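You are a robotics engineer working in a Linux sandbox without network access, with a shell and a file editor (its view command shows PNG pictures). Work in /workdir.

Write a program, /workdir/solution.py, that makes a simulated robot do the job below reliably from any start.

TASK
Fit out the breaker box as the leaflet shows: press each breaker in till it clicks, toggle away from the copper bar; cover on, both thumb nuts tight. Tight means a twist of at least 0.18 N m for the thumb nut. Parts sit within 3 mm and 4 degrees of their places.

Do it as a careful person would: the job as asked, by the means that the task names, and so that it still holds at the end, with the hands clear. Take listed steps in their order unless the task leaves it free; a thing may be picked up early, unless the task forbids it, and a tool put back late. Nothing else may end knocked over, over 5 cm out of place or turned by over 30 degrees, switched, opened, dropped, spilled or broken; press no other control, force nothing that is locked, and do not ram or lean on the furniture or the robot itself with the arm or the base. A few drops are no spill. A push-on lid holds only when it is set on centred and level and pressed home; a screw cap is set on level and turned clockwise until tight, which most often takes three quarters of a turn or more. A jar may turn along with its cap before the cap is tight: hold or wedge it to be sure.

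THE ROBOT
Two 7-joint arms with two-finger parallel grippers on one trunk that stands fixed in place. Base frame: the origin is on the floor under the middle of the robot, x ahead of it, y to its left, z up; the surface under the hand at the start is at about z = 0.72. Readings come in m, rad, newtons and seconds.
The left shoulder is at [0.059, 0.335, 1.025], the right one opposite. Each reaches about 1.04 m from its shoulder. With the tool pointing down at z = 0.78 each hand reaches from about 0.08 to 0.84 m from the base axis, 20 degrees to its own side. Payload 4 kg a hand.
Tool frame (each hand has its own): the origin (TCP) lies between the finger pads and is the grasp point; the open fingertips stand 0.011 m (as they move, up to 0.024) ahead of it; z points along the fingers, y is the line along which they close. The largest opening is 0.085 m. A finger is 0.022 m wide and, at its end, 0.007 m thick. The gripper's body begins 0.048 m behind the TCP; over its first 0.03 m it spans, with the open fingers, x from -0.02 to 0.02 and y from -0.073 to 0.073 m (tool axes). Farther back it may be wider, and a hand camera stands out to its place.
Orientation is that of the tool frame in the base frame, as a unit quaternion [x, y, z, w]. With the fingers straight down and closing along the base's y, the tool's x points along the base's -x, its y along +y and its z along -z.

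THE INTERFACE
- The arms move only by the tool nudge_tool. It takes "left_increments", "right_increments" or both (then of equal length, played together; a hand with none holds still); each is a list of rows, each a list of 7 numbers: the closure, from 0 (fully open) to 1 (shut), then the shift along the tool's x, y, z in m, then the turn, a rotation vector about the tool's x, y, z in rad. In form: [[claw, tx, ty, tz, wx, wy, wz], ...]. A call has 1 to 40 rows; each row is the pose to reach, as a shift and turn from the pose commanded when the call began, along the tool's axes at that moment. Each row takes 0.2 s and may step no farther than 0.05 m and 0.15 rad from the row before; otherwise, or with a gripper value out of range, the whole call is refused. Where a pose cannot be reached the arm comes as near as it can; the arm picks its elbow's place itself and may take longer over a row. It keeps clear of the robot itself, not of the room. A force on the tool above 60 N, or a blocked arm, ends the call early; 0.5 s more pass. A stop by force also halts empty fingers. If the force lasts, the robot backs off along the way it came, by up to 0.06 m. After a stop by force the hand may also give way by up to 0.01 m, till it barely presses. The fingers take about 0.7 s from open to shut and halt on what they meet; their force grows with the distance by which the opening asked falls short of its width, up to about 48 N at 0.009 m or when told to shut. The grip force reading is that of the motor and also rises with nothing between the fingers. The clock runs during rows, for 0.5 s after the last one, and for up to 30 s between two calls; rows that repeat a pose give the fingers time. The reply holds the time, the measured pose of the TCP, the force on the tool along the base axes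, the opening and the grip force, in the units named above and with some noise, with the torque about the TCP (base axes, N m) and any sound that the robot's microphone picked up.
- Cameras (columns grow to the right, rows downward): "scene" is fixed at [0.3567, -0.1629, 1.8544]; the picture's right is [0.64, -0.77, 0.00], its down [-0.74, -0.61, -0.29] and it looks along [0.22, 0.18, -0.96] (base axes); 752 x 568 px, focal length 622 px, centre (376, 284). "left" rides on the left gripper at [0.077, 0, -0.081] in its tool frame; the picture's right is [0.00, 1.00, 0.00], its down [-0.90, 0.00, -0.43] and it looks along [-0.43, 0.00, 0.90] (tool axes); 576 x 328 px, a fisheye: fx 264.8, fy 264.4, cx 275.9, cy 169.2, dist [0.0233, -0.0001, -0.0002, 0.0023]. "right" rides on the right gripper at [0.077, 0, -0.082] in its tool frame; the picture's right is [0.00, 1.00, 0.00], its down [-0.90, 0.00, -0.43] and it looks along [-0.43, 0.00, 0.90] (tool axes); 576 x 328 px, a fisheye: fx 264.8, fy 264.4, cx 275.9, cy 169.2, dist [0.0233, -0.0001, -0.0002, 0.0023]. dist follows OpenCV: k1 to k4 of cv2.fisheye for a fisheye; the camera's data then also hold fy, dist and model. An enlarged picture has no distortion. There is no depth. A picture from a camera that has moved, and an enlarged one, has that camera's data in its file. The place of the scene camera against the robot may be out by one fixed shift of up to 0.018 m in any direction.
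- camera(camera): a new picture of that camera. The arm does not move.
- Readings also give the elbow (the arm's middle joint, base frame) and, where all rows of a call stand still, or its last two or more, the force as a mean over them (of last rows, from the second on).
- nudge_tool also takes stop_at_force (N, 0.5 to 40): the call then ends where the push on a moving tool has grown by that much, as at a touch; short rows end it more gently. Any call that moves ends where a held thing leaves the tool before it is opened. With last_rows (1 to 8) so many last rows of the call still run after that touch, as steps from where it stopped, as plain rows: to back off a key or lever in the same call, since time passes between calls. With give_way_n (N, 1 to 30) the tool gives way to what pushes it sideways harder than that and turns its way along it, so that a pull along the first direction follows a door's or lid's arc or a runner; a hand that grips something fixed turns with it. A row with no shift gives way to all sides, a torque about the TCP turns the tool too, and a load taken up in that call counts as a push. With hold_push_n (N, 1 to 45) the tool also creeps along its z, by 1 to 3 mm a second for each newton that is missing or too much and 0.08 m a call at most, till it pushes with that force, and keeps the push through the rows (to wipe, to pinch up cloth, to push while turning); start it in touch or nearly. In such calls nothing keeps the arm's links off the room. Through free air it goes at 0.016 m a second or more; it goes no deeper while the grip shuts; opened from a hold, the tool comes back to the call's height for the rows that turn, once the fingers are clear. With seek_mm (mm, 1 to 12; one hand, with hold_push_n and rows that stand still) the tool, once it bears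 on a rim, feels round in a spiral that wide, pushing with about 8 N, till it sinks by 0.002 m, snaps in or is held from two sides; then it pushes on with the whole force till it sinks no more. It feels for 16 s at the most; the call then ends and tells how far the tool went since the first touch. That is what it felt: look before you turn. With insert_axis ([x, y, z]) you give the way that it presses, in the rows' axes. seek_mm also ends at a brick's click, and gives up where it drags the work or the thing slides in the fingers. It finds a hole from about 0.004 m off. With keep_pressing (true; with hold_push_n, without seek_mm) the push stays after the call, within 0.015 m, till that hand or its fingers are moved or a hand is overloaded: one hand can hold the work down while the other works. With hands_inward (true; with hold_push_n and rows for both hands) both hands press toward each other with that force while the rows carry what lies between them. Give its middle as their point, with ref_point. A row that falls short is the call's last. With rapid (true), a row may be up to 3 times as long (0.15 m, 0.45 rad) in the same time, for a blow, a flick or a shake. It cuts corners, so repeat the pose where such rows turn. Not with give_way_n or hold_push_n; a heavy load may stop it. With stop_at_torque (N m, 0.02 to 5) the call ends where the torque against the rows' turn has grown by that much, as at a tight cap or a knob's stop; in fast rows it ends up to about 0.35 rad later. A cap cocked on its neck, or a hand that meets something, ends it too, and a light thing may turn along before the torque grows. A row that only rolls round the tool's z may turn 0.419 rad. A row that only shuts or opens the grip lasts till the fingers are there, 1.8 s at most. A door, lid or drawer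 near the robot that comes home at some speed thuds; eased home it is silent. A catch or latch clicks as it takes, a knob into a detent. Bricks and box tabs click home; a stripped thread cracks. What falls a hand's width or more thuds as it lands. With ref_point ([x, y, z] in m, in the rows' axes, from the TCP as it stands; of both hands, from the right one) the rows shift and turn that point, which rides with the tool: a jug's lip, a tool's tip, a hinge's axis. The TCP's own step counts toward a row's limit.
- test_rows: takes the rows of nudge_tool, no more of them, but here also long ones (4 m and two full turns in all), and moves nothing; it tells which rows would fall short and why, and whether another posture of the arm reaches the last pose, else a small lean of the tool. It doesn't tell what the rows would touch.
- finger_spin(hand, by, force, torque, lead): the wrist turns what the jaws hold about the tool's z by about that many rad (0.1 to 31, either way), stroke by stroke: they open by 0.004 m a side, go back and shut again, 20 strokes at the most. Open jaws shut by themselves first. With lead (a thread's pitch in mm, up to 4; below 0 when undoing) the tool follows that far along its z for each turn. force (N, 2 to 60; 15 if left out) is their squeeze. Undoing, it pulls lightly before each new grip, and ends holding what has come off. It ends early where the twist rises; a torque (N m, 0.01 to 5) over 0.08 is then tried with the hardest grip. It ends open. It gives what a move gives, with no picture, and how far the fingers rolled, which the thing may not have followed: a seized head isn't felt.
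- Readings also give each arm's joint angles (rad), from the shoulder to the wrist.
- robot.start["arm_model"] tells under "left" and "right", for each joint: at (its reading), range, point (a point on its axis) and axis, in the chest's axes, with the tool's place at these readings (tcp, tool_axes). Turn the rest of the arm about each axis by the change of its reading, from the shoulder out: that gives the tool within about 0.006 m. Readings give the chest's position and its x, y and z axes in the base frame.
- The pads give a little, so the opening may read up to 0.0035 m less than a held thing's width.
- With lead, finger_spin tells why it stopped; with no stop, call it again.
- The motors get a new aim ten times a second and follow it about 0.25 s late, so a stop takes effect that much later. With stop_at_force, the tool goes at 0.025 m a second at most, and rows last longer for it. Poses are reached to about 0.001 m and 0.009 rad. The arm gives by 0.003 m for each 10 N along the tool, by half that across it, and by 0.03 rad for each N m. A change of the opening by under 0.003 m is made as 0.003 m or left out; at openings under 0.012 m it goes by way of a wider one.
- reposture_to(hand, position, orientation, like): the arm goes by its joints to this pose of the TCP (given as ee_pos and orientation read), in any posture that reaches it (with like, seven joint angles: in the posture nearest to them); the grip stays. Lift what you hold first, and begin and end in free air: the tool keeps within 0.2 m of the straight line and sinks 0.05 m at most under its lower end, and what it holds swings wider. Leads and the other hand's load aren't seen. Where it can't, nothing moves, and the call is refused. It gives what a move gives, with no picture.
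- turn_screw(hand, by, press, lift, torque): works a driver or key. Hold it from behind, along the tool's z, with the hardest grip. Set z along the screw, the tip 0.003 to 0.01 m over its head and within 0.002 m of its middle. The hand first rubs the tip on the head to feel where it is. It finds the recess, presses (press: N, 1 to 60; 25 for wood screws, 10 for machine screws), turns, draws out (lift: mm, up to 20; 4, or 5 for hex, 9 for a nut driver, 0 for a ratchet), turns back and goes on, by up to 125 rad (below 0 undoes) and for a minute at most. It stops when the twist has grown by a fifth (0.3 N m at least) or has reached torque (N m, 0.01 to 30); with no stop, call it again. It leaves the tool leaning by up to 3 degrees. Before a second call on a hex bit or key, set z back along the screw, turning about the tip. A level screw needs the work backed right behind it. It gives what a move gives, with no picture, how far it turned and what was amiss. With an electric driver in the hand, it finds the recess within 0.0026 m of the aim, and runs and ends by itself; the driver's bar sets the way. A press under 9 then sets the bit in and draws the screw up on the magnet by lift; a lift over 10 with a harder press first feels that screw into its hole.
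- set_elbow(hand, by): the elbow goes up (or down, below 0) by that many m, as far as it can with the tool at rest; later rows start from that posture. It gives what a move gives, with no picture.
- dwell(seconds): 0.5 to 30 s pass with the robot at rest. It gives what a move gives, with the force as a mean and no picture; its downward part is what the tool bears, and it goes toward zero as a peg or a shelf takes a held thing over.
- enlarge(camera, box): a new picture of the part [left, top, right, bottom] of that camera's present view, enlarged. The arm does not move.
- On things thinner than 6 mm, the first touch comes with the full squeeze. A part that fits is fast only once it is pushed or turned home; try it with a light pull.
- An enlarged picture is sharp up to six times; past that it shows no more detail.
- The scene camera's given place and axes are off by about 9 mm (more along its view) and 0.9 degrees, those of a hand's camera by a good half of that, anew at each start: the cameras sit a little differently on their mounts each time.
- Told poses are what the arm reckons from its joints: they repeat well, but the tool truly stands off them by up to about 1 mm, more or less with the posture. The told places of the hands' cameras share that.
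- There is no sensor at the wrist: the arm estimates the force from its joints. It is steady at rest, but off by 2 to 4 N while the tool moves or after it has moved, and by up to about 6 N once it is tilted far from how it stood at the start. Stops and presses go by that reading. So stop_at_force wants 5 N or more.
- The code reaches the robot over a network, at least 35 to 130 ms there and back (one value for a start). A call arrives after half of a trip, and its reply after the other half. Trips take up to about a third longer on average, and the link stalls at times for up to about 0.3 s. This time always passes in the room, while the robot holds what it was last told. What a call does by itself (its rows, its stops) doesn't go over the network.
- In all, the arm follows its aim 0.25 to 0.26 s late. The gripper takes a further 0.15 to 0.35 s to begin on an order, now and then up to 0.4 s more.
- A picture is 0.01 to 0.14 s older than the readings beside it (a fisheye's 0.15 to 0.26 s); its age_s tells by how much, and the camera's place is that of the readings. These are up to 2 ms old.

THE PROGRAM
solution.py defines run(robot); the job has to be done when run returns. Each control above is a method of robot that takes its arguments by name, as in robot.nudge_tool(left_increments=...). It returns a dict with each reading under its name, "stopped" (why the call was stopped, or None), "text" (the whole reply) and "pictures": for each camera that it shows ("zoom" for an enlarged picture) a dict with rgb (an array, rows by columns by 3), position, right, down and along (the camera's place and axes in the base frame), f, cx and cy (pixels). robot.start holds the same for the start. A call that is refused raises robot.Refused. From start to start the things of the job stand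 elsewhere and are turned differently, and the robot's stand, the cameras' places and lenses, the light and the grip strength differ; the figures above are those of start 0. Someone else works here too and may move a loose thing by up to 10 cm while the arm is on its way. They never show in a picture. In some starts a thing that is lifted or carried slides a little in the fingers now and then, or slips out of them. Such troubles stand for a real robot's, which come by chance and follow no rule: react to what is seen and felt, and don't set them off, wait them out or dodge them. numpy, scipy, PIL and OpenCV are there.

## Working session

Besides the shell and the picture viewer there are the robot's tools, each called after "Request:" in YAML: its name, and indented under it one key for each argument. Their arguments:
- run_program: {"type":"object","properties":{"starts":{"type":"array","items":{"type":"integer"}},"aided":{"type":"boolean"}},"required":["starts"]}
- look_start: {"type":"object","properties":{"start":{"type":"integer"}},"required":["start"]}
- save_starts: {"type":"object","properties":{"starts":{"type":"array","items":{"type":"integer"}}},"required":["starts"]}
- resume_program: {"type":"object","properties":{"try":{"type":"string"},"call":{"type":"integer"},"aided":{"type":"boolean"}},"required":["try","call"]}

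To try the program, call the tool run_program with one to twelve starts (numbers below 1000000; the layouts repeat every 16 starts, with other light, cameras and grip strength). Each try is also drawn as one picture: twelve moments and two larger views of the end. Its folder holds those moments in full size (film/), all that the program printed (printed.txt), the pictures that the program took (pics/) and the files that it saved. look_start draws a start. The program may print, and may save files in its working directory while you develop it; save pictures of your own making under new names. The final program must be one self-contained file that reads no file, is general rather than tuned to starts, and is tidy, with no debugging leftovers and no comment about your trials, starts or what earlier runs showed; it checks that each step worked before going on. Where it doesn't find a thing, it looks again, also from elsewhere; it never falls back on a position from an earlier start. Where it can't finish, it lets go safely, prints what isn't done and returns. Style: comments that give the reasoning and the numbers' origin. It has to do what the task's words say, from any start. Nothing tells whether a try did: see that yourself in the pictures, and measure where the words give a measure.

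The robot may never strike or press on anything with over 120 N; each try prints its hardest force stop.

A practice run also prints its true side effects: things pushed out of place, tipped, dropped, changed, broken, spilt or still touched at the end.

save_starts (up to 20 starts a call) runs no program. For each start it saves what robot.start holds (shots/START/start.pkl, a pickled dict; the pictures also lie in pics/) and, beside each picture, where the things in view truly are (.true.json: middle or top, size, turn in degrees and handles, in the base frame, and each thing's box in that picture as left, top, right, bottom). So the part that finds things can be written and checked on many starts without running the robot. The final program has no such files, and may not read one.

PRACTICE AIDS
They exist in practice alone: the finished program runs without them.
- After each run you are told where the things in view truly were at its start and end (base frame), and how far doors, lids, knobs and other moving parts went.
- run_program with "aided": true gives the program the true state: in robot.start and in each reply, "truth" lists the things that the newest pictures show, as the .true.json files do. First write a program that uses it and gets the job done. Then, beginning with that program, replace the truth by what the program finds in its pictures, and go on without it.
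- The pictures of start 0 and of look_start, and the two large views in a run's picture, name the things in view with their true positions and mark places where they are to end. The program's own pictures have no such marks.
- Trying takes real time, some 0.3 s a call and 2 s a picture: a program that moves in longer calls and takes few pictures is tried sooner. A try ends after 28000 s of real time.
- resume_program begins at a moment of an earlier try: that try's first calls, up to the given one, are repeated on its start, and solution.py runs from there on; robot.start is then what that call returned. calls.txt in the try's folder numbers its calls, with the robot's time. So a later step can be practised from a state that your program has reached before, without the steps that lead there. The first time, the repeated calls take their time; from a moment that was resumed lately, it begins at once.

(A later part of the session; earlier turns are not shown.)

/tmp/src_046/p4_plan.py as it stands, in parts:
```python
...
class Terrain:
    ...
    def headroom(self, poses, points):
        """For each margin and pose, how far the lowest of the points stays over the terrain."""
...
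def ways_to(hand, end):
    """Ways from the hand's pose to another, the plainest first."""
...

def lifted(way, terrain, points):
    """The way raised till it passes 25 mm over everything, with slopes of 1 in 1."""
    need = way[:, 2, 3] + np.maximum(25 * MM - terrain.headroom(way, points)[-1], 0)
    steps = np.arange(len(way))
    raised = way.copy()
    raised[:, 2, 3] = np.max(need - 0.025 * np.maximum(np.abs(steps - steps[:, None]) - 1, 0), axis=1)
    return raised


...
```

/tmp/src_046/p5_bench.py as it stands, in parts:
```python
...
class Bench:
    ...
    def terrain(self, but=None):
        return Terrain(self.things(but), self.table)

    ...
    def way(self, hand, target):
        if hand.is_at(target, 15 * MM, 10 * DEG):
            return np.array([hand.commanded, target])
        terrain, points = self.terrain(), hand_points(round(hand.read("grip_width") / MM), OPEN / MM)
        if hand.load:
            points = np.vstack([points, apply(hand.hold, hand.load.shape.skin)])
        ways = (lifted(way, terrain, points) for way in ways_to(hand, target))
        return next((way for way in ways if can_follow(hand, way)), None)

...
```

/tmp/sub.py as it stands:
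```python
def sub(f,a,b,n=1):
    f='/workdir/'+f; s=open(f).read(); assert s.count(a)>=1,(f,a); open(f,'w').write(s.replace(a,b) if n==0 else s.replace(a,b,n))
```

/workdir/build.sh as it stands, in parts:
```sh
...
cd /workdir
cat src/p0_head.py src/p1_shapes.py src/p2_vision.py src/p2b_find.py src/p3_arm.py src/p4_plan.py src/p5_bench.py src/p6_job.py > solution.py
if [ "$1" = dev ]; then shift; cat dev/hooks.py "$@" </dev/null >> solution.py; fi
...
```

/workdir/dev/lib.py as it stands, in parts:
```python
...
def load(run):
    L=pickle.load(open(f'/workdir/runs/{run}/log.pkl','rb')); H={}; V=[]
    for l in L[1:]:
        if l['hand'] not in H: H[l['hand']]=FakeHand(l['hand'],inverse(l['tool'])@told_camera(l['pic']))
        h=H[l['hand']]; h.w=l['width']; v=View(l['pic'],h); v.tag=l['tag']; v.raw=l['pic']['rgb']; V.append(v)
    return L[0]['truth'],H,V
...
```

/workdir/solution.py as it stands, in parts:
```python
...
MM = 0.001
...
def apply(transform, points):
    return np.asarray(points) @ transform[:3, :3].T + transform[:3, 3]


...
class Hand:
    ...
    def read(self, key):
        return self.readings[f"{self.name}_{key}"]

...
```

Request:
resume_program:
  try: "046_start910003"
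  call: 42

```text
start 910003: the program ran to its end; ended at 212 s after 58 calls; force stops 0; side effects: none; picture: runs/052_start910003/film.png
truly, at the start (base frame, m): breaker cover middle [0.595, -0.31, 0.753], turned -90.0 degrees; double breaker middle [0.759, 0.465, 0.757], turned 125.0 degrees; ground-fault breaker middle [0.632, 0.477, 0.743], turned 90.0 degrees; single breaker middle [0.525, 0.24, 0.744], turned -39.0 degrees; single breaker middle [0.698, 0.289, 0.744], turned -141.0 degrees; ground-fault breaker middle [0.66, 0.228, 0.744], turned -89.0 degrees; single breaker middle [0.551, 0.369, 0.744], turned -58.0 degrees; single breaker middle [0.658, 0.386, 0.744], turned -88.0 degrees; thumb nut middle [0.758, -0.385, 0.74], turned 0.0 degrees; thumb nut middle [0.816, -0.351, 0.733], turned -86.0 degrees; breaker box middle [0.595, 0.03, 0.771], turned -90.0 degrees; breaker box kit board middle [0.64, -0.01, 0.73], turned -90.0 degrees
truly, at the end (base frame, m): breaker cover middle [0.595, -0.31, 0.753], turned -90.0 degrees; double breaker middle [0.595, 0.106, 0.782], turned -90.0 degrees; ground-fault breaker middle [0.632, 0.477, 0.743], turned 90.0 degrees; single breaker middle [0.525, 0.24, 0.744], turned -41.0 degrees; single breaker middle [0.698, 0.289, 0.744], turned -141.0 degrees; ground-fault breaker middle [0.66, 0.228, 0.744], turned -91.0 degrees; single breaker middle [0.551, 0.369, 0.744], turned -61.0 degrees; single breaker middle [0.658, 0.386, 0.744], turned -91.0 degrees; thumb nut middle [0.758, -0.385, 0.74], turned -1.0 degrees; thumb nut middle [0.816, -0.351, 0.733], turned -86.0 degrees
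True
```

```bash
cd /workdir && python3 - <<'E'
exec(open('/tmp/sub.py').read())
sub('src/p4_plan.py','''def lifted(way, terrain, points):
    """The way raised till it passes 25 mm over everything, with slopes of 1 in 1."""
    need = way[:, 2, 3] + np.maximum(25 * MM - terrain.headroom(way, points)[-1], 0)''','''def lifted(way, terrain, points, clearance):
    """The way raised till it passes that high over everything, with slopes of 1 in 1."""
    need = way[:, 2, 3] + np.maximum(clearance - terrain.headroom(way, points)[-1], 0)''')
sub('src/p5_bench.py','''        if hand.load:
            points = np.vstack([points, apply(hand.hold, hand.load.shape.skin)])
        ways = (lifted(way, terrain, points) for way in ways_to(hand, target))''','''        clearance = 25 * MM
        if hand.load:                      # it may slide down by a pad's length, 37.5 mm, and still be held
            points, clearance = np.vstack([points, apply(hand.hold, hand.load.shape.skin)]), 40 * MM
        ways = (lifted(way, terrain, points, clearance) for way in ways_to(hand, target))''')
E
grep -n "lifted(" src/*.py; ./build.sh final; awk 'length>120' solution.py; cp solution.py /tmp/final_053.py; rm -rf /tmp/src_053; cp -r src /tmp/src_053
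```

```text
src/p4_plan.py:214:def lifted(way, terrain, points, clearance):
src/p5_bench.py:89:        ways = (lifted(way, terrain, points, clearance) for way in ways_to(hand, target))
2214 solution.py
```

Request:
run_program:
  starts: [84,85,86,87,88,89,90,91,92,93,94,95]

```text
start 84: the program ran to its end; ended at 1440 s after 539 calls; force stops 0; side effects: none; picture: runs/053_start84/film.png
truly, at the start (base frame, m): breaker cover middle [0.595, -0.31, 0.753], turned -90.0 degrees; double breaker middle [0.488, 0.417, 0.757], turned -130.0 degrees; ground-fault breaker middle [0.787, 0.283, 0.744], turned 65.0 degrees; single breaker middle [0.662, 0.338, 0.744], turned 108.0 degrees; single breaker middle [0.466, 0.191, 0.742], turned -180.0 degrees; ground-fault breaker middle [0.452, 0.288, 0.739], turned 180.0 degrees; single breaker middle [0.615, 0.427, 0.744], turned -168.0 degrees; single breaker middle [0.779, 0.365, 0.744], turned -7.0 degrees; thumb nut middle [0.754, 0.085, 0.74], turned 48.0 degrees; thumb nut middle [0.715, -0.259, 0.74], turned 124.0 degrees; breaker box middle [0.595, 0.03, 0.771], turned -90.0 degrees; breaker box kit board middle [0.64, -0.01, 0.73], turned -90.0 degrees; breaker box leaflet middle [0.902, -0.01, 0.853], turned -90.0 degrees
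truly, at the end (base frame, m): breaker cover middle [0.594, 0.03, 0.811], turned -90.0 degrees; double breaker middle [0.596, 0.106, 0.782], turned -90.0 degrees; ground-fault breaker middle [0.595, -0.008, 0.782], turned -90.0 degrees; single breaker middle [0.595, 0.017, 0.782], turned -90.0 degrees; single breaker middle [0.596, 0.043, 0.782], turned -90.0 degrees; ground-fault breaker middle [0.596, 0.068, 0.782], turned -90.0 degrees; single breaker middle [0.595, -0.034, 0.782], turned -90.0 degrees; single breaker middle [0.595, -0.059, 0.782], turned -90.0 degrees; thumb nut middle [0.595, -0.099, 0.809], turned -56.0 degrees; thumb nut middle [0.596, 0.159, 0.809], turned 64.0 degrees
Trouble: the grip on the thumb nut is 0 mm wide.
Trouble: no hand gets at the thumb nut.
Done.

start 85: the program ran to its end; ended at 1310 s after 477 calls; force stops 0; side effects: none; picture: runs/053_start85/film.png
truly, at the start (base frame, m): breaker cover middle [0.595, -0.36, 0.753], turned -90.0 degrees; double breaker middle [0.724, 0.409, 0.757], turned 85.0 degrees; ground-fault breaker middle [0.519, 0.287, 0.744], turned 85.0 degrees; single breaker middle [0.461, 0.167, 0.74], turned 180.0 degrees; single breaker middle [0.618, 0.421, 0.744], turned 86.0 degrees; ground-fault breaker middle [0.785, 0.208, 0.744], turned -3.0 degrees; single breaker middle [0.501, 0.364, 0.744], turned 9.0 degrees; single breaker middle [0.686, 0.198, 0.744], turned 49.0 degrees; thumb nut middle [0.719, -0.158, 0.74], turned -60.0 degrees; thumb nut middle [0.796, -0.38, 0.74], turned 65.0 degrees; breaker box middle [0.595, -0.02, 0.771], turned -90.0 degrees; breaker box kit board middle [0.64, -0.06, 0.73], turned -90.0 degrees
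truly, at the end (base frame, m): breaker cover middle [0.595, -0.02, 0.811], turned -90.0 degrees; double breaker middle [0.595, 0.057, 0.782], turned -90.0 degrees; ground-fault breaker middle [0.595, 0.019, 0.782], turned -90.0 degrees; single breaker middle [0.596, -0.083, 0.782], turned -90.0 degrees; single breaker middle [0.595, -0.007, 0.782], turned -90.0 degrees; ground-fault breaker middle [0.596, -0.057, 0.782], turned -90.0 degrees; single breaker middle [0.595, -0.032, 0.782], turned -90.0 degrees; single breaker middle [0.596, -0.108, 0.782], turned -90.0 degrees; thumb nut middle [0.595, 0.11, 0.809], turned -2.0 degrees; thumb nut middle [0.596, -0.148, 0.809], turned -89.0 degrees
Trouble: the fingers met something on their way to the single breaker.
Trouble: the thumb nut does not get tight.
Done.

start 86: the program ran to its end; ended at 1575 s after 572 calls; force stops 0; side effects: none; picture: runs/053_start86/film.png
truly, at the start (base frame, m): breaker cover middle [0.595, -0.41, 0.753], turned -90.0 degrees; double breaker middle [0.462, 0.334, 0.754], turned -180.0 degrees; ground-fault breaker middle [0.587, 0.389, 0.74], turned 90.0 degrees; single breaker middle [0.462, 0.171, 0.741], turned -180.0 degrees; single breaker middle [0.714, 0.121, 0.744], turned 40.0 degrees; ground-fault breaker middle [0.722, 0.038, 0.744], turned -23.0 degrees; single breaker middle [0.706, 0.392, 0.74], turned 90.0 degrees; single breaker middle [0.793, 0.169, 0.744], turned -13.0 degrees; thumb nut middle [0.765, -0.476, 0.74], turned 45.0 degrees; thumb nut middle [0.724, -0.219, 0.74], turned 41.0 degrees; breaker box middle [0.595, -0.07, 0.771], turned -90.0 degrees; breaker box kit board middle [0.64, -0.11, 0.73], turned -90.0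 degrees
truly, at the end (base frame, m): breaker cover middle [0.595, -0.07, 0.811], turned -90.0 degrees; double breaker middle [0.596, 0.006, 0.782], turned -90.0 degrees; ground-fault breaker middle [0.596, -0.032, 0.782], turned -90.0 degrees; single breaker middle [0.595, -0.082, 0.782], turned -90.0 degrees; single breaker middle [0.595, -0.133, 0.782], turned -90.0 degrees; ground-fault breaker middle [0.595, -0.108, 0.782], turned -90.0 degrees; single breaker middle [0.596, -0.057, 0.782], turned -90.0 degrees; single breaker middle [0.595, -0.159, 0.782], turned -90.0 degrees; thumb nut middle [0.595, -0.199, 0.809], turned -160.0 degrees; thumb nut middle [0.596, 0.059, 0.809], turned 118.0 degrees
Done.

start 87: the program ran to its end; ended at 5450 s after 2555 calls; force stops 0; side effects: panel nut b on the floor; picture: runs/053_start87/film.png
truly, at the start (base frame, m): breaker cover middle [0.645, -0.31, 0.753], turned -90.0 degrees; double breaker middle [0.734, 0.469, 0.757], turned 97.0 degrees; ground-fault breaker middle [0.682, 0.29, 0.744], turned 4.0 degrees; single breaker middle [0.784, 0.13, 0.744], turned -158.0 degrees; single breaker middle [0.613, 0.476, 0.743], turned 90.0 degrees; ground-fault breaker middle [0.759, 0.377, 0.744], turned -127.0 degrees; single breaker middle [0.556, 0.398, 0.744], turned -117.0 degrees; single breaker middle [0.853, 0.348, 0.744], turned -18.0 degrees; thumb nut middle [0.781, -0.392, 0.74], turned 101.0 degrees; thumb nut middle [0.767, -0.339, 0.74], turned 90.0 degrees; breaker box middle [0.645, 0.03, 0.771], turned -90.0 degrees
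truly, at the end (base frame, m): breaker cover middle [0.645, 0.029, 0.811], turned -90.0 degrees; double breaker middle [0.646, 0.106, 0.782], turned -90.0 degrees; ground-fault breaker middle [0.646, 0.068, 0.782], turned -90.0 degrees; single breaker middle [0.646, -0.059, 0.782], turned -90.0 degrees; single breaker middle [0.646, 0.018, 0.782], turned -90.0 degrees; ground-fault breaker middle [0.646, -0.008, 0.782], turned -90.0 degrees; single breaker middle [0.646, -0.033, 0.782], turned -90.0 degrees; single breaker middle [0.646, 0.043, 0.782], turned -90.0 degrees; thumb nut middle [0.646, 0.159, 0.809], turned -6.0 degrees; thumb nut middle [0.058, -1.522, 0.014], turned -86.0 degrees
Trouble: the single breaker slipped in the left hand.
Trouble: the single breaker slipped in the left hand.
Trouble: the single breaker slipped in the right hand.
Trouble: the single breaker slipped in the left hand.
Trouble: the single breaker slipped in the left hand.
Trouble: the single breaker slipped in the right hand.
Trouble: the thumb nut slipped in the right hand.
Trouble: the thumb nut slipped in the right hand.
Trouble: the thumb nut slipped in the right hand.
Trouble: the thumb nut slipped in the right hand.
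Trouble: no thumb nut is to be seen.
Trouble: no thumb nut is to be seen.
Trouble: no thumb nut is to be seen.
Trouble: no thumb nut is to be seen.
Trouble: no thumb nut is to be seen.
Trouble: no hand gets at the thumb nut.
Trouble: no thumb nut is to be seen.
Trouble: no thumb nut is to be seen.
Trouble: no thumb nut is to be seen.
Trouble: no thumb nut is to be seen.
Trouble: no thumb nut is to be seen.
Trouble: no thumb nut is to be seen.
Not done: the right thumb nut

start 88: the program ran to its end; ended at 1403 s after 499 calls; force stops 0; side effects: none; picture: runs/053_start88/film.png
truly, at the start (base frame, m): breaker cover middle [0.595, -0.31, 0.753], turned -90.0 degrees; double breaker middle [0.748, 0.414, 0.757], turned 44.0 degrees; ground-fault breaker middle [0.743, 0.333, 0.744], turned -42.0 degrees; single breaker middle [0.731, 0.094, 0.744], turned 179.0 degrees; single breaker middle [0.462, 0.302, 0.741], turned -180.0 degrees; ground-fault breaker middle [0.737, 0.19, 0.744], turned 137.0 degrees; single breaker middle [0.639, 0.445, 0.744], turned -25.0 degrees; single breaker middle [0.737, -0.02, 0.744], turned -135.0 degrees; thumb nut middle [0.793, -0.318, 0.74], turned 94.0 degrees; thumb nut middle [0.721, -0.24, 0.74], turned -15.0 degrees; breaker box middle [0.595, 0.03, 0.771], turned -90.0 degrees; breaker box kit board middle [0.64, -0.01, 0.73], turned -90.0 degrees; breaker box leaflet middle [0.903, -0.01, 0.853], turned -90.0 degrees
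truly, at the end (base frame, m): breaker cover middle [0.596, 0.029, 0.811], turned -90.0 degrees; double breaker middle [0.595, 0.106, 0.782], turned -90.0 degrees; ground-fault breaker middle [0.595, 0.068, 0.782], turned -90.0 degrees; single breaker middle [0.595, -0.034, 0.782], turned -90.0 degrees; single breaker middle [0.595, 0.043, 0.782], turned -90.0 degrees; ground-fault breaker middle [0.595, -0.008, 0.782], turned -90.0 degrees; single breaker middle [0.595, 0.017, 0.782], turned -90.0 degrees; single breaker middle [0.595, -0.059, 0.782], turned -90.0 degrees; thumb nut middle [0.595, -0.099, 0.809], turned -6.0 degrees; thumb nut middle [0.595, 0.159, 0.809], turned -72.0 degrees
Done.

start 89: the program ran to its end; ended at 1395 s after 489 calls; force stops 0; side effects: none; picture: runs/053_start89/film.png
truly, at the start (base frame, m): breaker cover middle [0.595, -0.21, 0.753], turned -90.0 degrees; double breaker middle [0.582, 0.359, 0.757], turned 141.0 degrees; ground-fault breaker middle [0.751, 0.148, 0.744], turned 13.0 degrees; single breaker middle [0.725, 0.375, 0.744], turned 165.0 degrees; single breaker middle [0.61, 0.449, 0.744], turned -68.0 degrees; ground-fault breaker middle [0.751, 0.595, 0.74], turned 90.0 degrees; single breaker middle [0.521, 0.463, 0.744], turned -98.0 degrees; single breaker middle [0.75, 0.478, 0.744], turned 24.0 degrees; thumb nut middle [0.777, -0.297, 0.74], turned -60.0 degrees; thumb nut middle [0.71, -0.062, 0.74], turned -58.0 degrees; breaker box middle [0.595, 0.13, 0.771], turned -90.0 degrees; breaker box kit board middle [0.64, 0.09, 0.73], turned -90.0 degrees
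truly, at the end (base frame, m): breaker cover middle [0.595, 0.13, 0.811], turned -90.0 degrees; double breaker middle [0.595, 0.206, 0.782], turned -90.0 degrees; ground-fault breaker middle [0.595, 0.091, 0.782], turned -90.0 degrees; single breaker middle [0.595, 0.066, 0.782], turned -90.0 degrees; single breaker middle [0.595, 0.117, 0.782], turned -90.0 degrees; ground-fault breaker middle [0.595, 0.167, 0.782], turned -90.0 degrees; single breaker middle [0.595, 0.142, 0.782], turned -90.0 degrees; single breaker middle [0.595, 0.04, 0.782], turned -90.0 degrees; thumb nut middle [0.595, 0.0, 0.809], turned 169.0 degrees; thumb nut middle [0.596, 0.258, 0.809], turned -137.0 degrees
Trouble: the grip on the thumb nut is 0 mm wide.
Done.

start 90: the program ran to its end; ended at 1610 s after 584 calls; force stops 0; side effects: none; picture: runs/053_start90/film.png
truly, at the start (base frame, m): breaker cover middle [0.595, -0.41, 0.753], turned -90.0 degrees; double breaker middle [0.725, 0.357, 0.757], turned -16.0 degrees; ground-fault breaker middle [0.466, 0.22, 0.742], turned 180.0 degrees; single breaker middle [0.591, 0.228, 0.744], turned 92.0 degrees; single breaker middle [0.653, 0.394, 0.74], turned 90.0 degrees; ground-fault breaker middle [0.83, 0.205, 0.739], turned 0.0 degrees; single breaker middle [0.524, 0.341, 0.744], turned 108.0 degrees; single breaker middle [0.601, 0.131, 0.744], turned 172.0 degrees; thumb nut middle [0.795, -0.385, 0.74], turned 14.0 degrees; thumb nut middle [0.722, -0.21, 0.74], turned -36.0 degrees; breaker box middle [0.595, -0.07, 0.771], turned -90.0 degrees; breaker box kit board middle [0.64, -0.11, 0.73], turned -90.0 degrees
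truly, at the end (base frame, m): breaker cover middle [0.596, -0.07, 0.811], turned -90.0 degrees; double breaker middle [0.596, 0.007, 0.782], turned -90.0 degrees; ground-fault breaker middle [0.596, -0.031, 0.782], turned -90.0 degrees; single breaker middle [0.596, -0.057, 0.782], turned -90.0 degrees; single breaker middle [0.596, -0.133, 0.782], turned -90.0 degrees; ground-fault breaker middle [0.596, -0.108, 0.782], turned -90.0 degrees; single breaker middle [0.596, -0.082, 0.782], turned -90.0 degrees; single breaker middle [0.596, -0.158, 0.782], turned -90.0 degrees; thumb nut middle [0.596, -0.198, 0.809], turned -111.0 degrees; thumb nut middle [0.596, 0.06, 0.809], turned 41.0 degrees
Trouble: the thumb nut slipped in the right hand.
Trouble: the thumb nut slipped in the right hand.
Trouble: the grip on the thumb nut is 0 mm wide.
Done.

start 91: the program ran to its end; ended at 1421 s after 512 calls; force stops 0; side effects: none; picture: runs/053_start91/film.png
truly, at the start (base frame, m): breaker cover middle [0.595, -0.41, 0.753], turned -90.0 degrees; double breaker middle [0.769, 0.34, 0.757], turned -150.0 degrees; ground-fault breaker middle [0.6, 0.215, 0.744], turned 177.0 degrees; single breaker middle [0.831, 0.188, 0.739], turned 0.0 degrees; single breaker middle [0.603, 0.396, 0.739], turned 90.0 degrees; ground-fault breaker middle [0.651, 0.121, 0.744], turned 84.0 degrees; single breaker middle [0.732, 0.228, 0.744], turned -99.0 degrees; single breaker middle [0.731, -0.127, 0.744], turned 157.0 degrees; thumb nut middle [0.746, -0.213, 0.74], turned -70.0 degrees; thumb nut middle [0.767, -0.435, 0.74], turned 95.0 degrees; breaker box middle [0.595, -0.07, 0.771], turned -90.0 degrees; breaker box kit board middle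 [0.64, -0.11, 0.73], turned -90.0 degrees
truly, at the end (base frame, m): breaker cover middle [0.596, -0.069, 0.811], turned -90.0 degrees; double breaker middle [0.596, 0.007, 0.782], turned -90.0 degrees; ground-fault breaker middle [0.596, -0.031, 0.782], turned -90.0 degrees; single breaker middle [0.596, -0.158, 0.782], turned -90.0 degrees; single breaker middle [0.596, -0.082, 0.782], turned -90.0 degrees; ground-fault breaker middle [0.596, -0.108, 0.782], turned -90.0 degrees; single breaker middle [0.596, -0.057, 0.782], turned -90.0 degrees; single breaker middle [0.596, -0.133, 0.782], turned -90.0 degrees; thumb nut middle [0.596, 0.059, 0.809], turned 132.0 degrees; thumb nut middle [0.596, -0.199, 0.809], turned 100.0 degrees
Trouble: the single breaker slipped in the left hand.
Done.

start 92: the program ran to its end; ended at 1379 s after 506 calls; force stops 0; side effects: none; picture: runs/053_start92/film.png
truly, at the start (base frame, m): breaker cover middle [0.595, -0.41, 0.753], turned -90.0 degrees; double breaker middle [0.709, 0.387, 0.753], turned 90.0 degrees; ground-fault breaker middle [0.634, 0.158, 0.744], turned 6.0 degrees; single breaker middle [0.787, 0.201, 0.744], turned -11.0 degrees; single breaker middle [0.722, 0.292, 0.744], turned -16.0 degrees; ground-fault breaker middle [0.737, -0.032, 0.744], turned -97.0 degrees; single breaker middle [0.642, 0.27, 0.744], turned -114.0 degrees; single breaker middle [0.713, 0.185, 0.744], turned -96.0 degrees; thumb nut middle [0.743, -0.146, 0.74], turned 172.0 degrees; thumb nut middle [0.762, -0.372, 0.74], turned -133.0 degrees; breaker box middle [0.595, -0.07, 0.771], turned -90.0 degrees; breaker box kit board middle [0.64, -0.11, 0.73], turned -90.0 degrees;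 breaker box leaflet middle [0.903, -0.11, 0.853], turned -90.0 degrees
truly, at the end (base frame, m): breaker cover middle [0.596, -0.069, 0.811], turned -90.0 degrees; double breaker middle [0.596, 0.007, 0.782], turned -90.0 degrees; ground-fault breaker middle [0.596, -0.032, 0.782], turned -90.0 degrees; single breaker middle [0.596, -0.133, 0.782], turned -90.0 degrees; single breaker middle [0.596, -0.082, 0.782], turned -90.0 degrees; ground-fault breaker middle [0.596, -0.108, 0.782], turned -90.0 degrees; single breaker middle [0.596, -0.057, 0.782], turned -90.0 degrees; single breaker middle [0.596, -0.159, 0.782], turned -90.0 degrees; thumb nut middle [0.596, -0.199, 0.809], turned 116.0 degrees; thumb nut middle [0.596, 0.059, 0.809], turned 69.0 degrees
Trouble: the single breaker slipped in the left hand.
Trouble: the ground-fault breaker slipped in the left hand.
Done.

start 93: the program ran to its end; ended at 1634 s after 592 calls; force stops 0; side effects: none; picture: runs/053_start93/film.png
truly, at the start (base frame, m): breaker cover middle [0.595, -0.41, 0.753], turned -90.0 degrees; double breaker middle [0.692, 0.252, 0.757], turned 26.0 degrees; ground-fault breaker middle [0.604, 0.188, 0.744], turned -152.0 degrees; single breaker middle [0.628, 0.39, 0.74], turned 90.0 degrees; single breaker middle [0.661, 0.125, 0.744], turned -95.0 degrees; ground-fault breaker middle [0.461, 0.083, 0.74], turned -180.0 degrees; single breaker middle [0.458, 0.204, 0.739], turned -180.0 degrees; single breaker middle [0.8, 0.178, 0.744], turned 0.0 degrees; thumb nut middle [0.75, -0.223, 0.74], turned 164.0 degrees; thumb nut middle [0.811, -0.384, 0.733], turned -147.0 degrees; breaker box middle [0.595, -0.07, 0.771], turned -90.0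 degrees; breaker box kit board middle [0.64, -0.11, 0.73], turned -90.0 degrees
truly, at the end (base frame, m): breaker cover middle [0.595, -0.07, 0.811], turned -90.0 degrees; double breaker middle [0.595, 0.007, 0.782], turned -90.0 degrees; ground-fault breaker middle [0.595, -0.108, 0.782], turned -90.0 degrees; single breaker middle [0.595, -0.082, 0.782], turned -90.0 degrees; single breaker middle [0.595, -0.057, 0.782], turned -90.0 degrees; ground-fault breaker middle [0.595, -0.032, 0.782], turned -90.0 degrees; single breaker middle [0.595, -0.133, 0.782], turned -90.0 degrees; single breaker middle [0.595, -0.159, 0.782], turned -90.0 degrees; thumb nut middle [0.595, 0.059, 0.809], turned 143.0 degrees; thumb nut middle [0.595, -0.199, 0.809], turned 169.0 degrees
Trouble: the single breaker touched down too early.
Trouble: no hand gets at the thumb nut.
Trouble: the thumb nut slipped in the right hand.
Done.

start 94: the program ran to its end; ended at 1487 s after 569 calls; force stops 0; side effects: none; picture: runs/053_start94/film.png
truly, at the start (base frame, m): breaker cover middle [0.595, -0.36, 0.753], turned -90.0 degrees; double breaker middle [0.821, 0.27, 0.753], turned 0.0 degrees; ground-fault breaker middle [0.489, 0.263, 0.744], turned 47.0 degrees; single breaker middle [0.675, 0.283, 0.744], turned 130.0 degrees; single breaker middle [0.581, 0.45, 0.739], turned 90.0 degrees; ground-fault breaker middle [0.722, -0.036, 0.744], turned -167.0 degrees; single breaker middle [0.56, 0.257, 0.769], turned 30.0 degrees; single breaker middle [0.706, 0.395, 0.744], turned 144.0 degrees; thumb nut middle [0.833, -0.363, 0.728], turned -21.0 degrees; thumb nut middle [0.739, -0.153, 0.74], turned -122.0 degrees; breaker box middle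 [0.595, -0.02, 0.771], turned -90.0 degrees; breaker box kit board middle [0.64, -0.06, 0.73], turned -90.0 degrees
truly, at the end (base frame, m): breaker cover middle [0.597, -0.02, 0.811], turned -90.0 degrees; double breaker middle [0.596, 0.057, 0.782], turned -90.0 degrees; ground-fault breaker middle [0.596, 0.019, 0.782], turned -90.0 degrees; single breaker middle [0.596, -0.083, 0.782], turned -90.0 degrees; single breaker middle [0.596, -0.032, 0.782], turned -90.0 degrees; ground-fault breaker middle [0.596, -0.058, 0.782], turned -90.0 degrees; single breaker middle [0.596, -0.007, 0.782], turned -90.0 degrees; single breaker middle [0.596, -0.108, 0.782], turned -90.0 degrees; thumb nut middle [0.596, -0.149, 0.809], turned -30.0 degrees; thumb nut middle [0.596, 0.109, 0.809], turned -82.0 degrees
Done.

start 95: the program ran to its end; ended at 1498 s after 546 calls; force stops 0; side effects: none; picture: runs/053_start95/film.png
truly, at the start (base frame, m): breaker cover middle [0.595, -0.36, 0.753], turned -90.0 degrees; double breaker middle [0.703, 0.393, 0.757], turned -177.0 degrees; ground-fault breaker middle [0.494, 0.213, 0.744], turned 105.0 degrees; single breaker middle [0.624, 0.28, 0.744], turned 78.0 degrees; single breaker middle [0.568, 0.395, 0.744], turned -51.0 degrees; ground-fault breaker middle [0.768, 0.228, 0.744], turned 3.0 degrees; single breaker middle [0.762, 0.396, 0.769], turned -169.0 degrees; single breaker middle [0.756, -0.123, 0.744], turned 14.0 degrees; thumb nut middle [0.765, -0.431, 0.74], turned -167.0 degrees; thumb nut middle [0.78, -0.383, 0.74], turned -111.0 degrees; breaker box middle [0.595, -0.02, 0.771], turned -90.0 degrees; breaker box kit board middle [0.64, -0.06, 0.73], turned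 -90.0 degrees
truly, at the end (base frame, m): breaker cover middle [0.596, -0.02, 0.811], turned -90.0 degrees; double breaker middle [0.596, 0.056, 0.782], turned -90.0 degrees; ground-fault breaker middle [0.596, -0.058, 0.782], turned -90.0 degrees; single breaker middle [0.596, -0.033, 0.782], turned -90.0 degrees; single breaker middle [0.596, -0.084, 0.782], turned -90.0 degrees; ground-fault breaker middle [0.596, 0.018, 0.782], turned -90.0 degrees; single breaker middle [0.596, -0.007, 0.782], turned -90.0 degrees; single breaker middle [0.596, -0.109, 0.782], turned -90.0 degrees; thumb nut middle [0.596, 0.109, 0.809], turned -101.0 degrees; thumb nut middle [0.596, -0.149, 0.809], turned 92.0 degrees
Trouble: the ground-fault breaker slipped in the left hand.
Trouble: the box is not where it was.
Trouble: the single breaker slipped in the left hand.
Trouble: the single breaker slipped in the right hand.
Done.
```

```bash
cd /workdir && cmp solution.py /tmp/final_053.py && python3 - <<'E'
import cv2, glob, os, numpy as np
ims=[]
for s in range(84,96):
    fs=sorted(glob.glob(f'runs/053_start{s}/pics/*zoom*.png'),key=lambda f:int(os.path.basename(f).split('_')[0]))
    im=cv2.resize(cv2.imread(fs[-1]),(400,400)); cv2.putText(im,f'{s} {os.path.basename(fs[-1])}',(5,20),0,0.6,(0,255,255),2); ims.append(im)
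cv2.imwrite('/tmp/m.png',np.vstack([np.hstack(ims[k:k+4]) for k in (0,4,8)]))
E
ls runs/053_start87/pics | wc -l; awk '$4!="nudge_tool" && $4!="enlarge"' runs/053_start87/calls.txt | head -20 | tr '\n' ';'
```

```text
2026
678 1591.3 s finger_spin;679 1664.1 s finger_spin;680 1703.1 s finger_spin;681 1715.3 s finger_spin;682 1723.9 s finger_spin;
```

View /tmp/m.png

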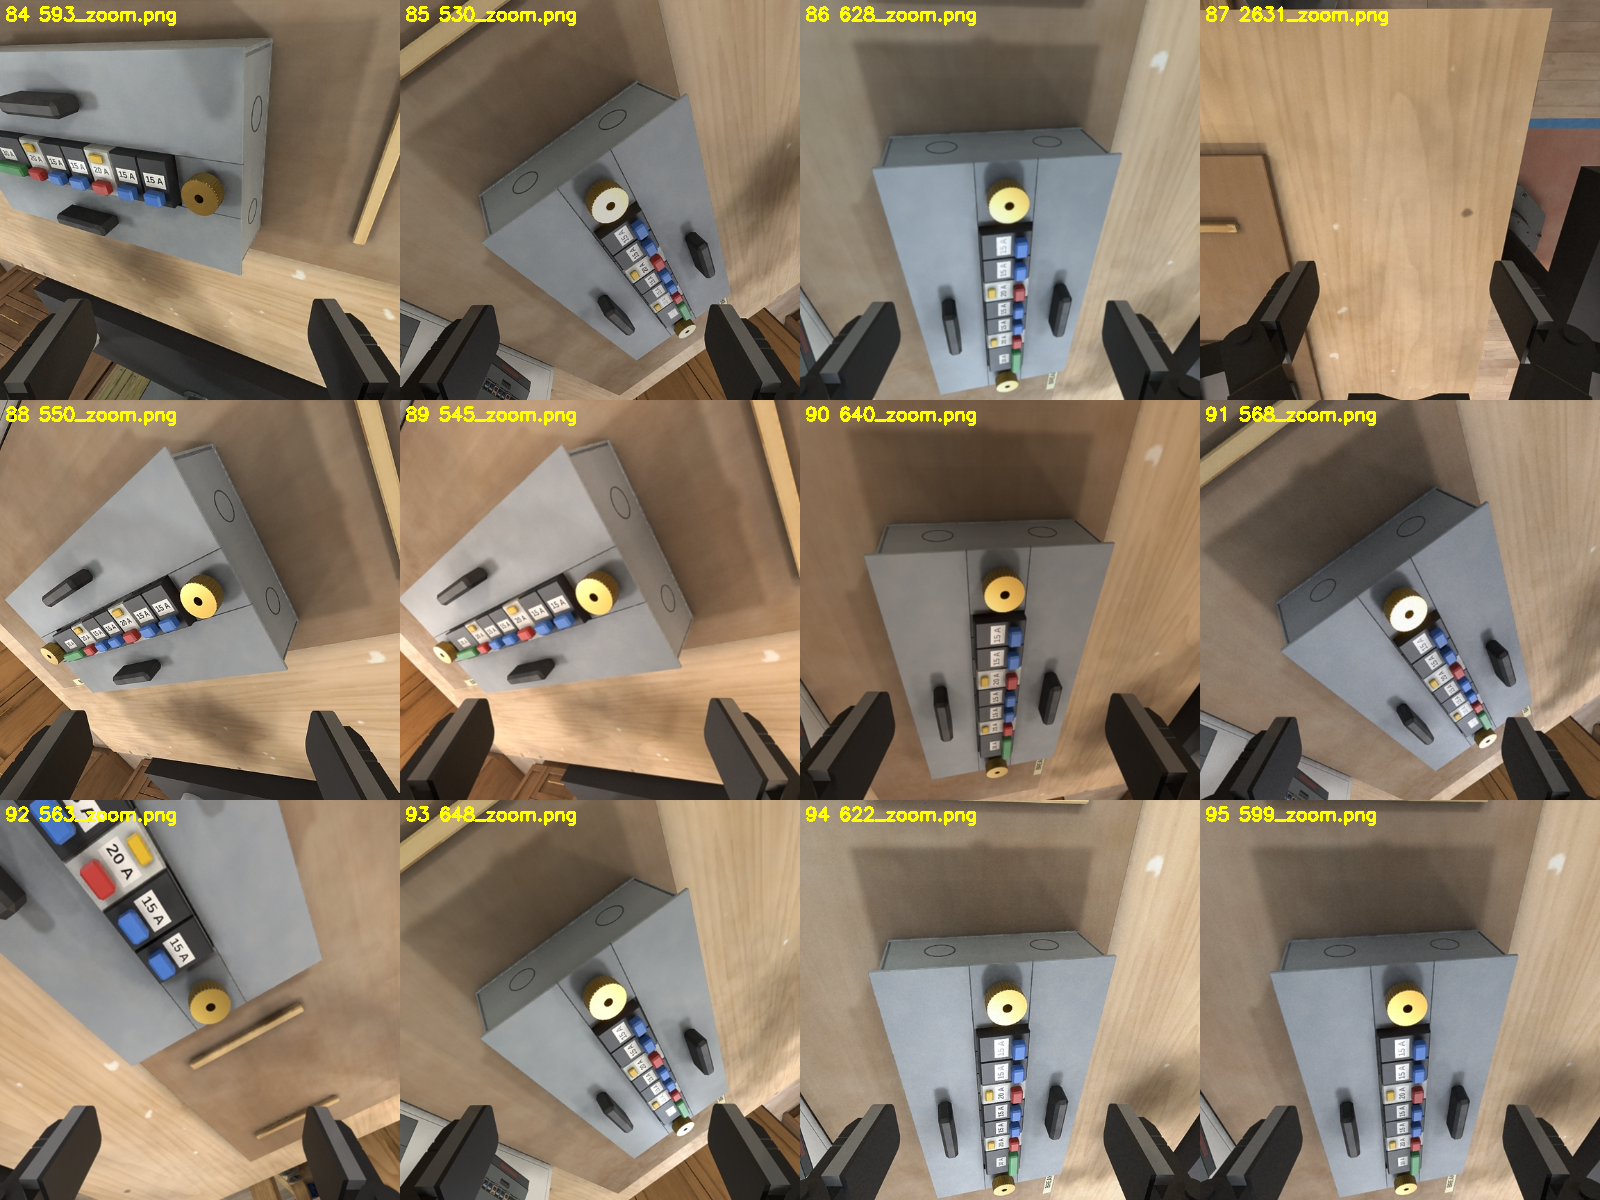

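```bash
cd /workdir && python3 - <<'E'
import cv2, glob, os, json, numpy as np
fs=sorted(glob.glob('runs/053_start87/pics/*zoom*.png'),key=lambda f:int(os.path.basename(f).split('_')[0]))
calls=[l.split() for l in open('runs/053_start87/calls.txt')]
enl=[(int(c[0]),float(c[1])) for c in calls if c[3]=='enlarge']
print(len(fs),len(enl))
sel=[(f,e) for f,e in zip(fs,enl) if e[0]>682][:30]
ims=[]
for f,e in sel:
    d=json.load(open(f[:-3]+'json')); p=np.round(d['position'],2)
    im=cv2.resize(cv2.imread(f),(260,260)); cv2.putText(im,f'#{e[0]} {e[1]:.0f}s',(4,16),0,0.5,(0,255,255),1); cv2.putText(im,f'{p}',(4,34),0,0.45,(0,255,255),1); ims.append(im)
cv2.imwrite('/tmp/m.png',np.vstack([np.hstack(ims[k:k+6]) for k in range(0,30,6)]))
print(';'.join(' '.join((c[0],c[1],c[3][0])) for c in calls[682:770]))
E
```

```text
1010 1010
683 1725.1 n;684 1726.9 n;685 1729.5 n;686 1729.6 e;687 1731.8 n;688 1731.8 e;689 1742.0 n;690 1746.7 n;691 1746.8 e;692 1749.3 n;693 1751.3 n;694 1753.0 n;695 1754.7 n;696 1756.9 n;697 1757.0 e;698 1762.1 n;699 1763.3 n;700 1763.4 e;701 1764.4 n;702 1765.6 n;703 1766.8 n;704 1772.7 n;705 1775.1 n;706 1775.2 e;707 1779.8 n;708 1784.2 n;709 1785.4 n;710 1785.5 e;711 1795.7 n;712 1799.1 n;713 1804.1 n;714 1804.2 e;715 1806.1 n;716 1808.1 n;717 1809.9 n;718 1811.5 n;719 1813.7 n;720 1813.8 e;721 1817.5 n;722 1817.5 e;723 1819.5 n;724 1821.0 n;725 1822.9 n;726 1827.9 n;727 1833.3 n;728 1837.3 n;729 1837.5 e;730 1843.5 n;731 1843.6 e;732 1845.6 n;733 1847.6 n;734 1849.4 n;735 1851.0 n;736 1853.2 n;737 1853.3 e;738 1855.3 n;739 1856.5 n;740 1862.3 n;741 1865.3 n;742 1865.4 e;743 1867.6 n;744 1867.7 e;745 1873.7 n;746 1873.8 e;747 1878.4 n;748 1878.5 e;749 1882.1 n;750 1882.1 e;751 1886.2 n;752 1886.3 e;753 1889.7 n;754 1889.8 e;755 1891.7 n;756 1891.9 e;757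 1902.4 n;758 1902.6 e;759 1904.7 n;760 1904.8 e;761 1906.9 n;762 1907.0 e;763 1909.2 n;764 1909.3 e;765 1913.6 n;766 1918.0 n;767 1918.1 e;768 1920.2 n;769 1920.3 e;770 1922.5 n
```

View /tmp/m.png

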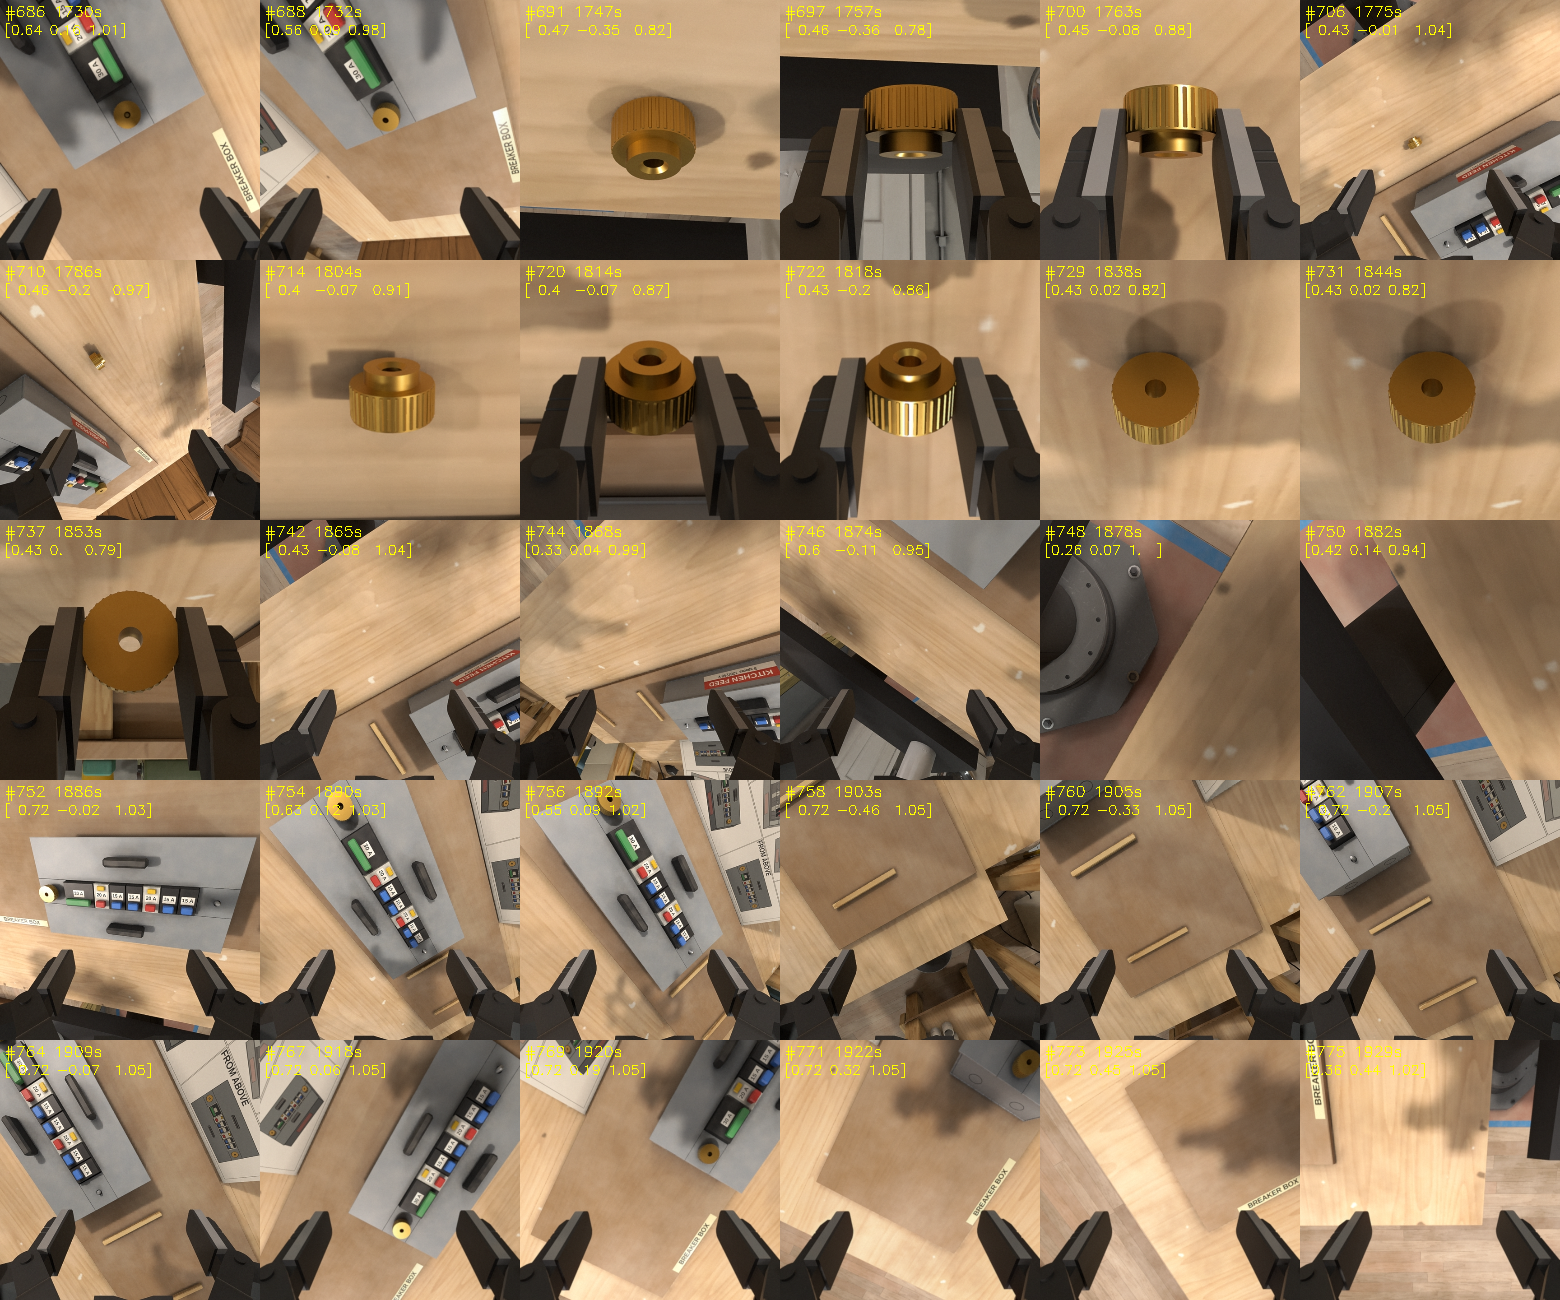

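```bash
cd /workdir && cat > /tmp/nutseq.py <<'E'
import cv2, glob, os, json, sys, numpy as np
def seq(run):
    fs=sorted(glob.glob(f'runs/{run}/pics/*zoom*.png'),key=lambda f:int(os.path.basename(f).split('_')[0]))
    calls=[l.split() for l in open(f'runs/{run}/calls.txt')]
    enl=[(int(c[0]),float(c[1])) for c in calls if c[3]=='enlarge']
    spins=[int(c[0]) for c in calls if c[3]=='finger_spin']
    return fs,enl,spins
def sheet(rows,out='/tmp/m.png',w=200):
    R=[]
    for sel in rows:
        ims=[]
        for f,e in sel:
            p=np.round(json.load(open(f[:-3]+'json'))['position'],2)
            im=cv2.resize(cv2.imread(f),(w,w)); cv2.putText(im,f'{f.split("/")[1][9:]} #{e[0]} {e[1]:.0f}s',(3,13),0,0.42,(0,255,255),1); cv2.putText(im,f'{p}',(3,28),0,0.4,(0,255,255),1); ims.append(im)
        R.append(ims)
    n=max(map(len,R)); cv2.imwrite(out,np.vstack([np.hstack(r+[np.zeros((w,w,3),np.uint8)]*(n-len(r))) for r in R]))
E
python3 - <<'E'
exec(open('/tmp/nutseq.py').read())
rows=[]
for run in ('053_start89','053_start84'):
    fs,enl,spins=seq(run); print(spins)
    k=next(i for i,e in enumerate(enl) if e[0]>spins[0])
    a=list(zip(fs,enl))[k-13:]
    a=a[:32]
    rows+=[a[i:i+8] for i in range(0,len(a),8)]
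sheet(rows)
E
```

```text
[431, 432, 433, 434, 435, 477, 478, 479, 480, 481]
[466, 467, 468, 469, 470, 527, 528, 529, 530, 531]
```

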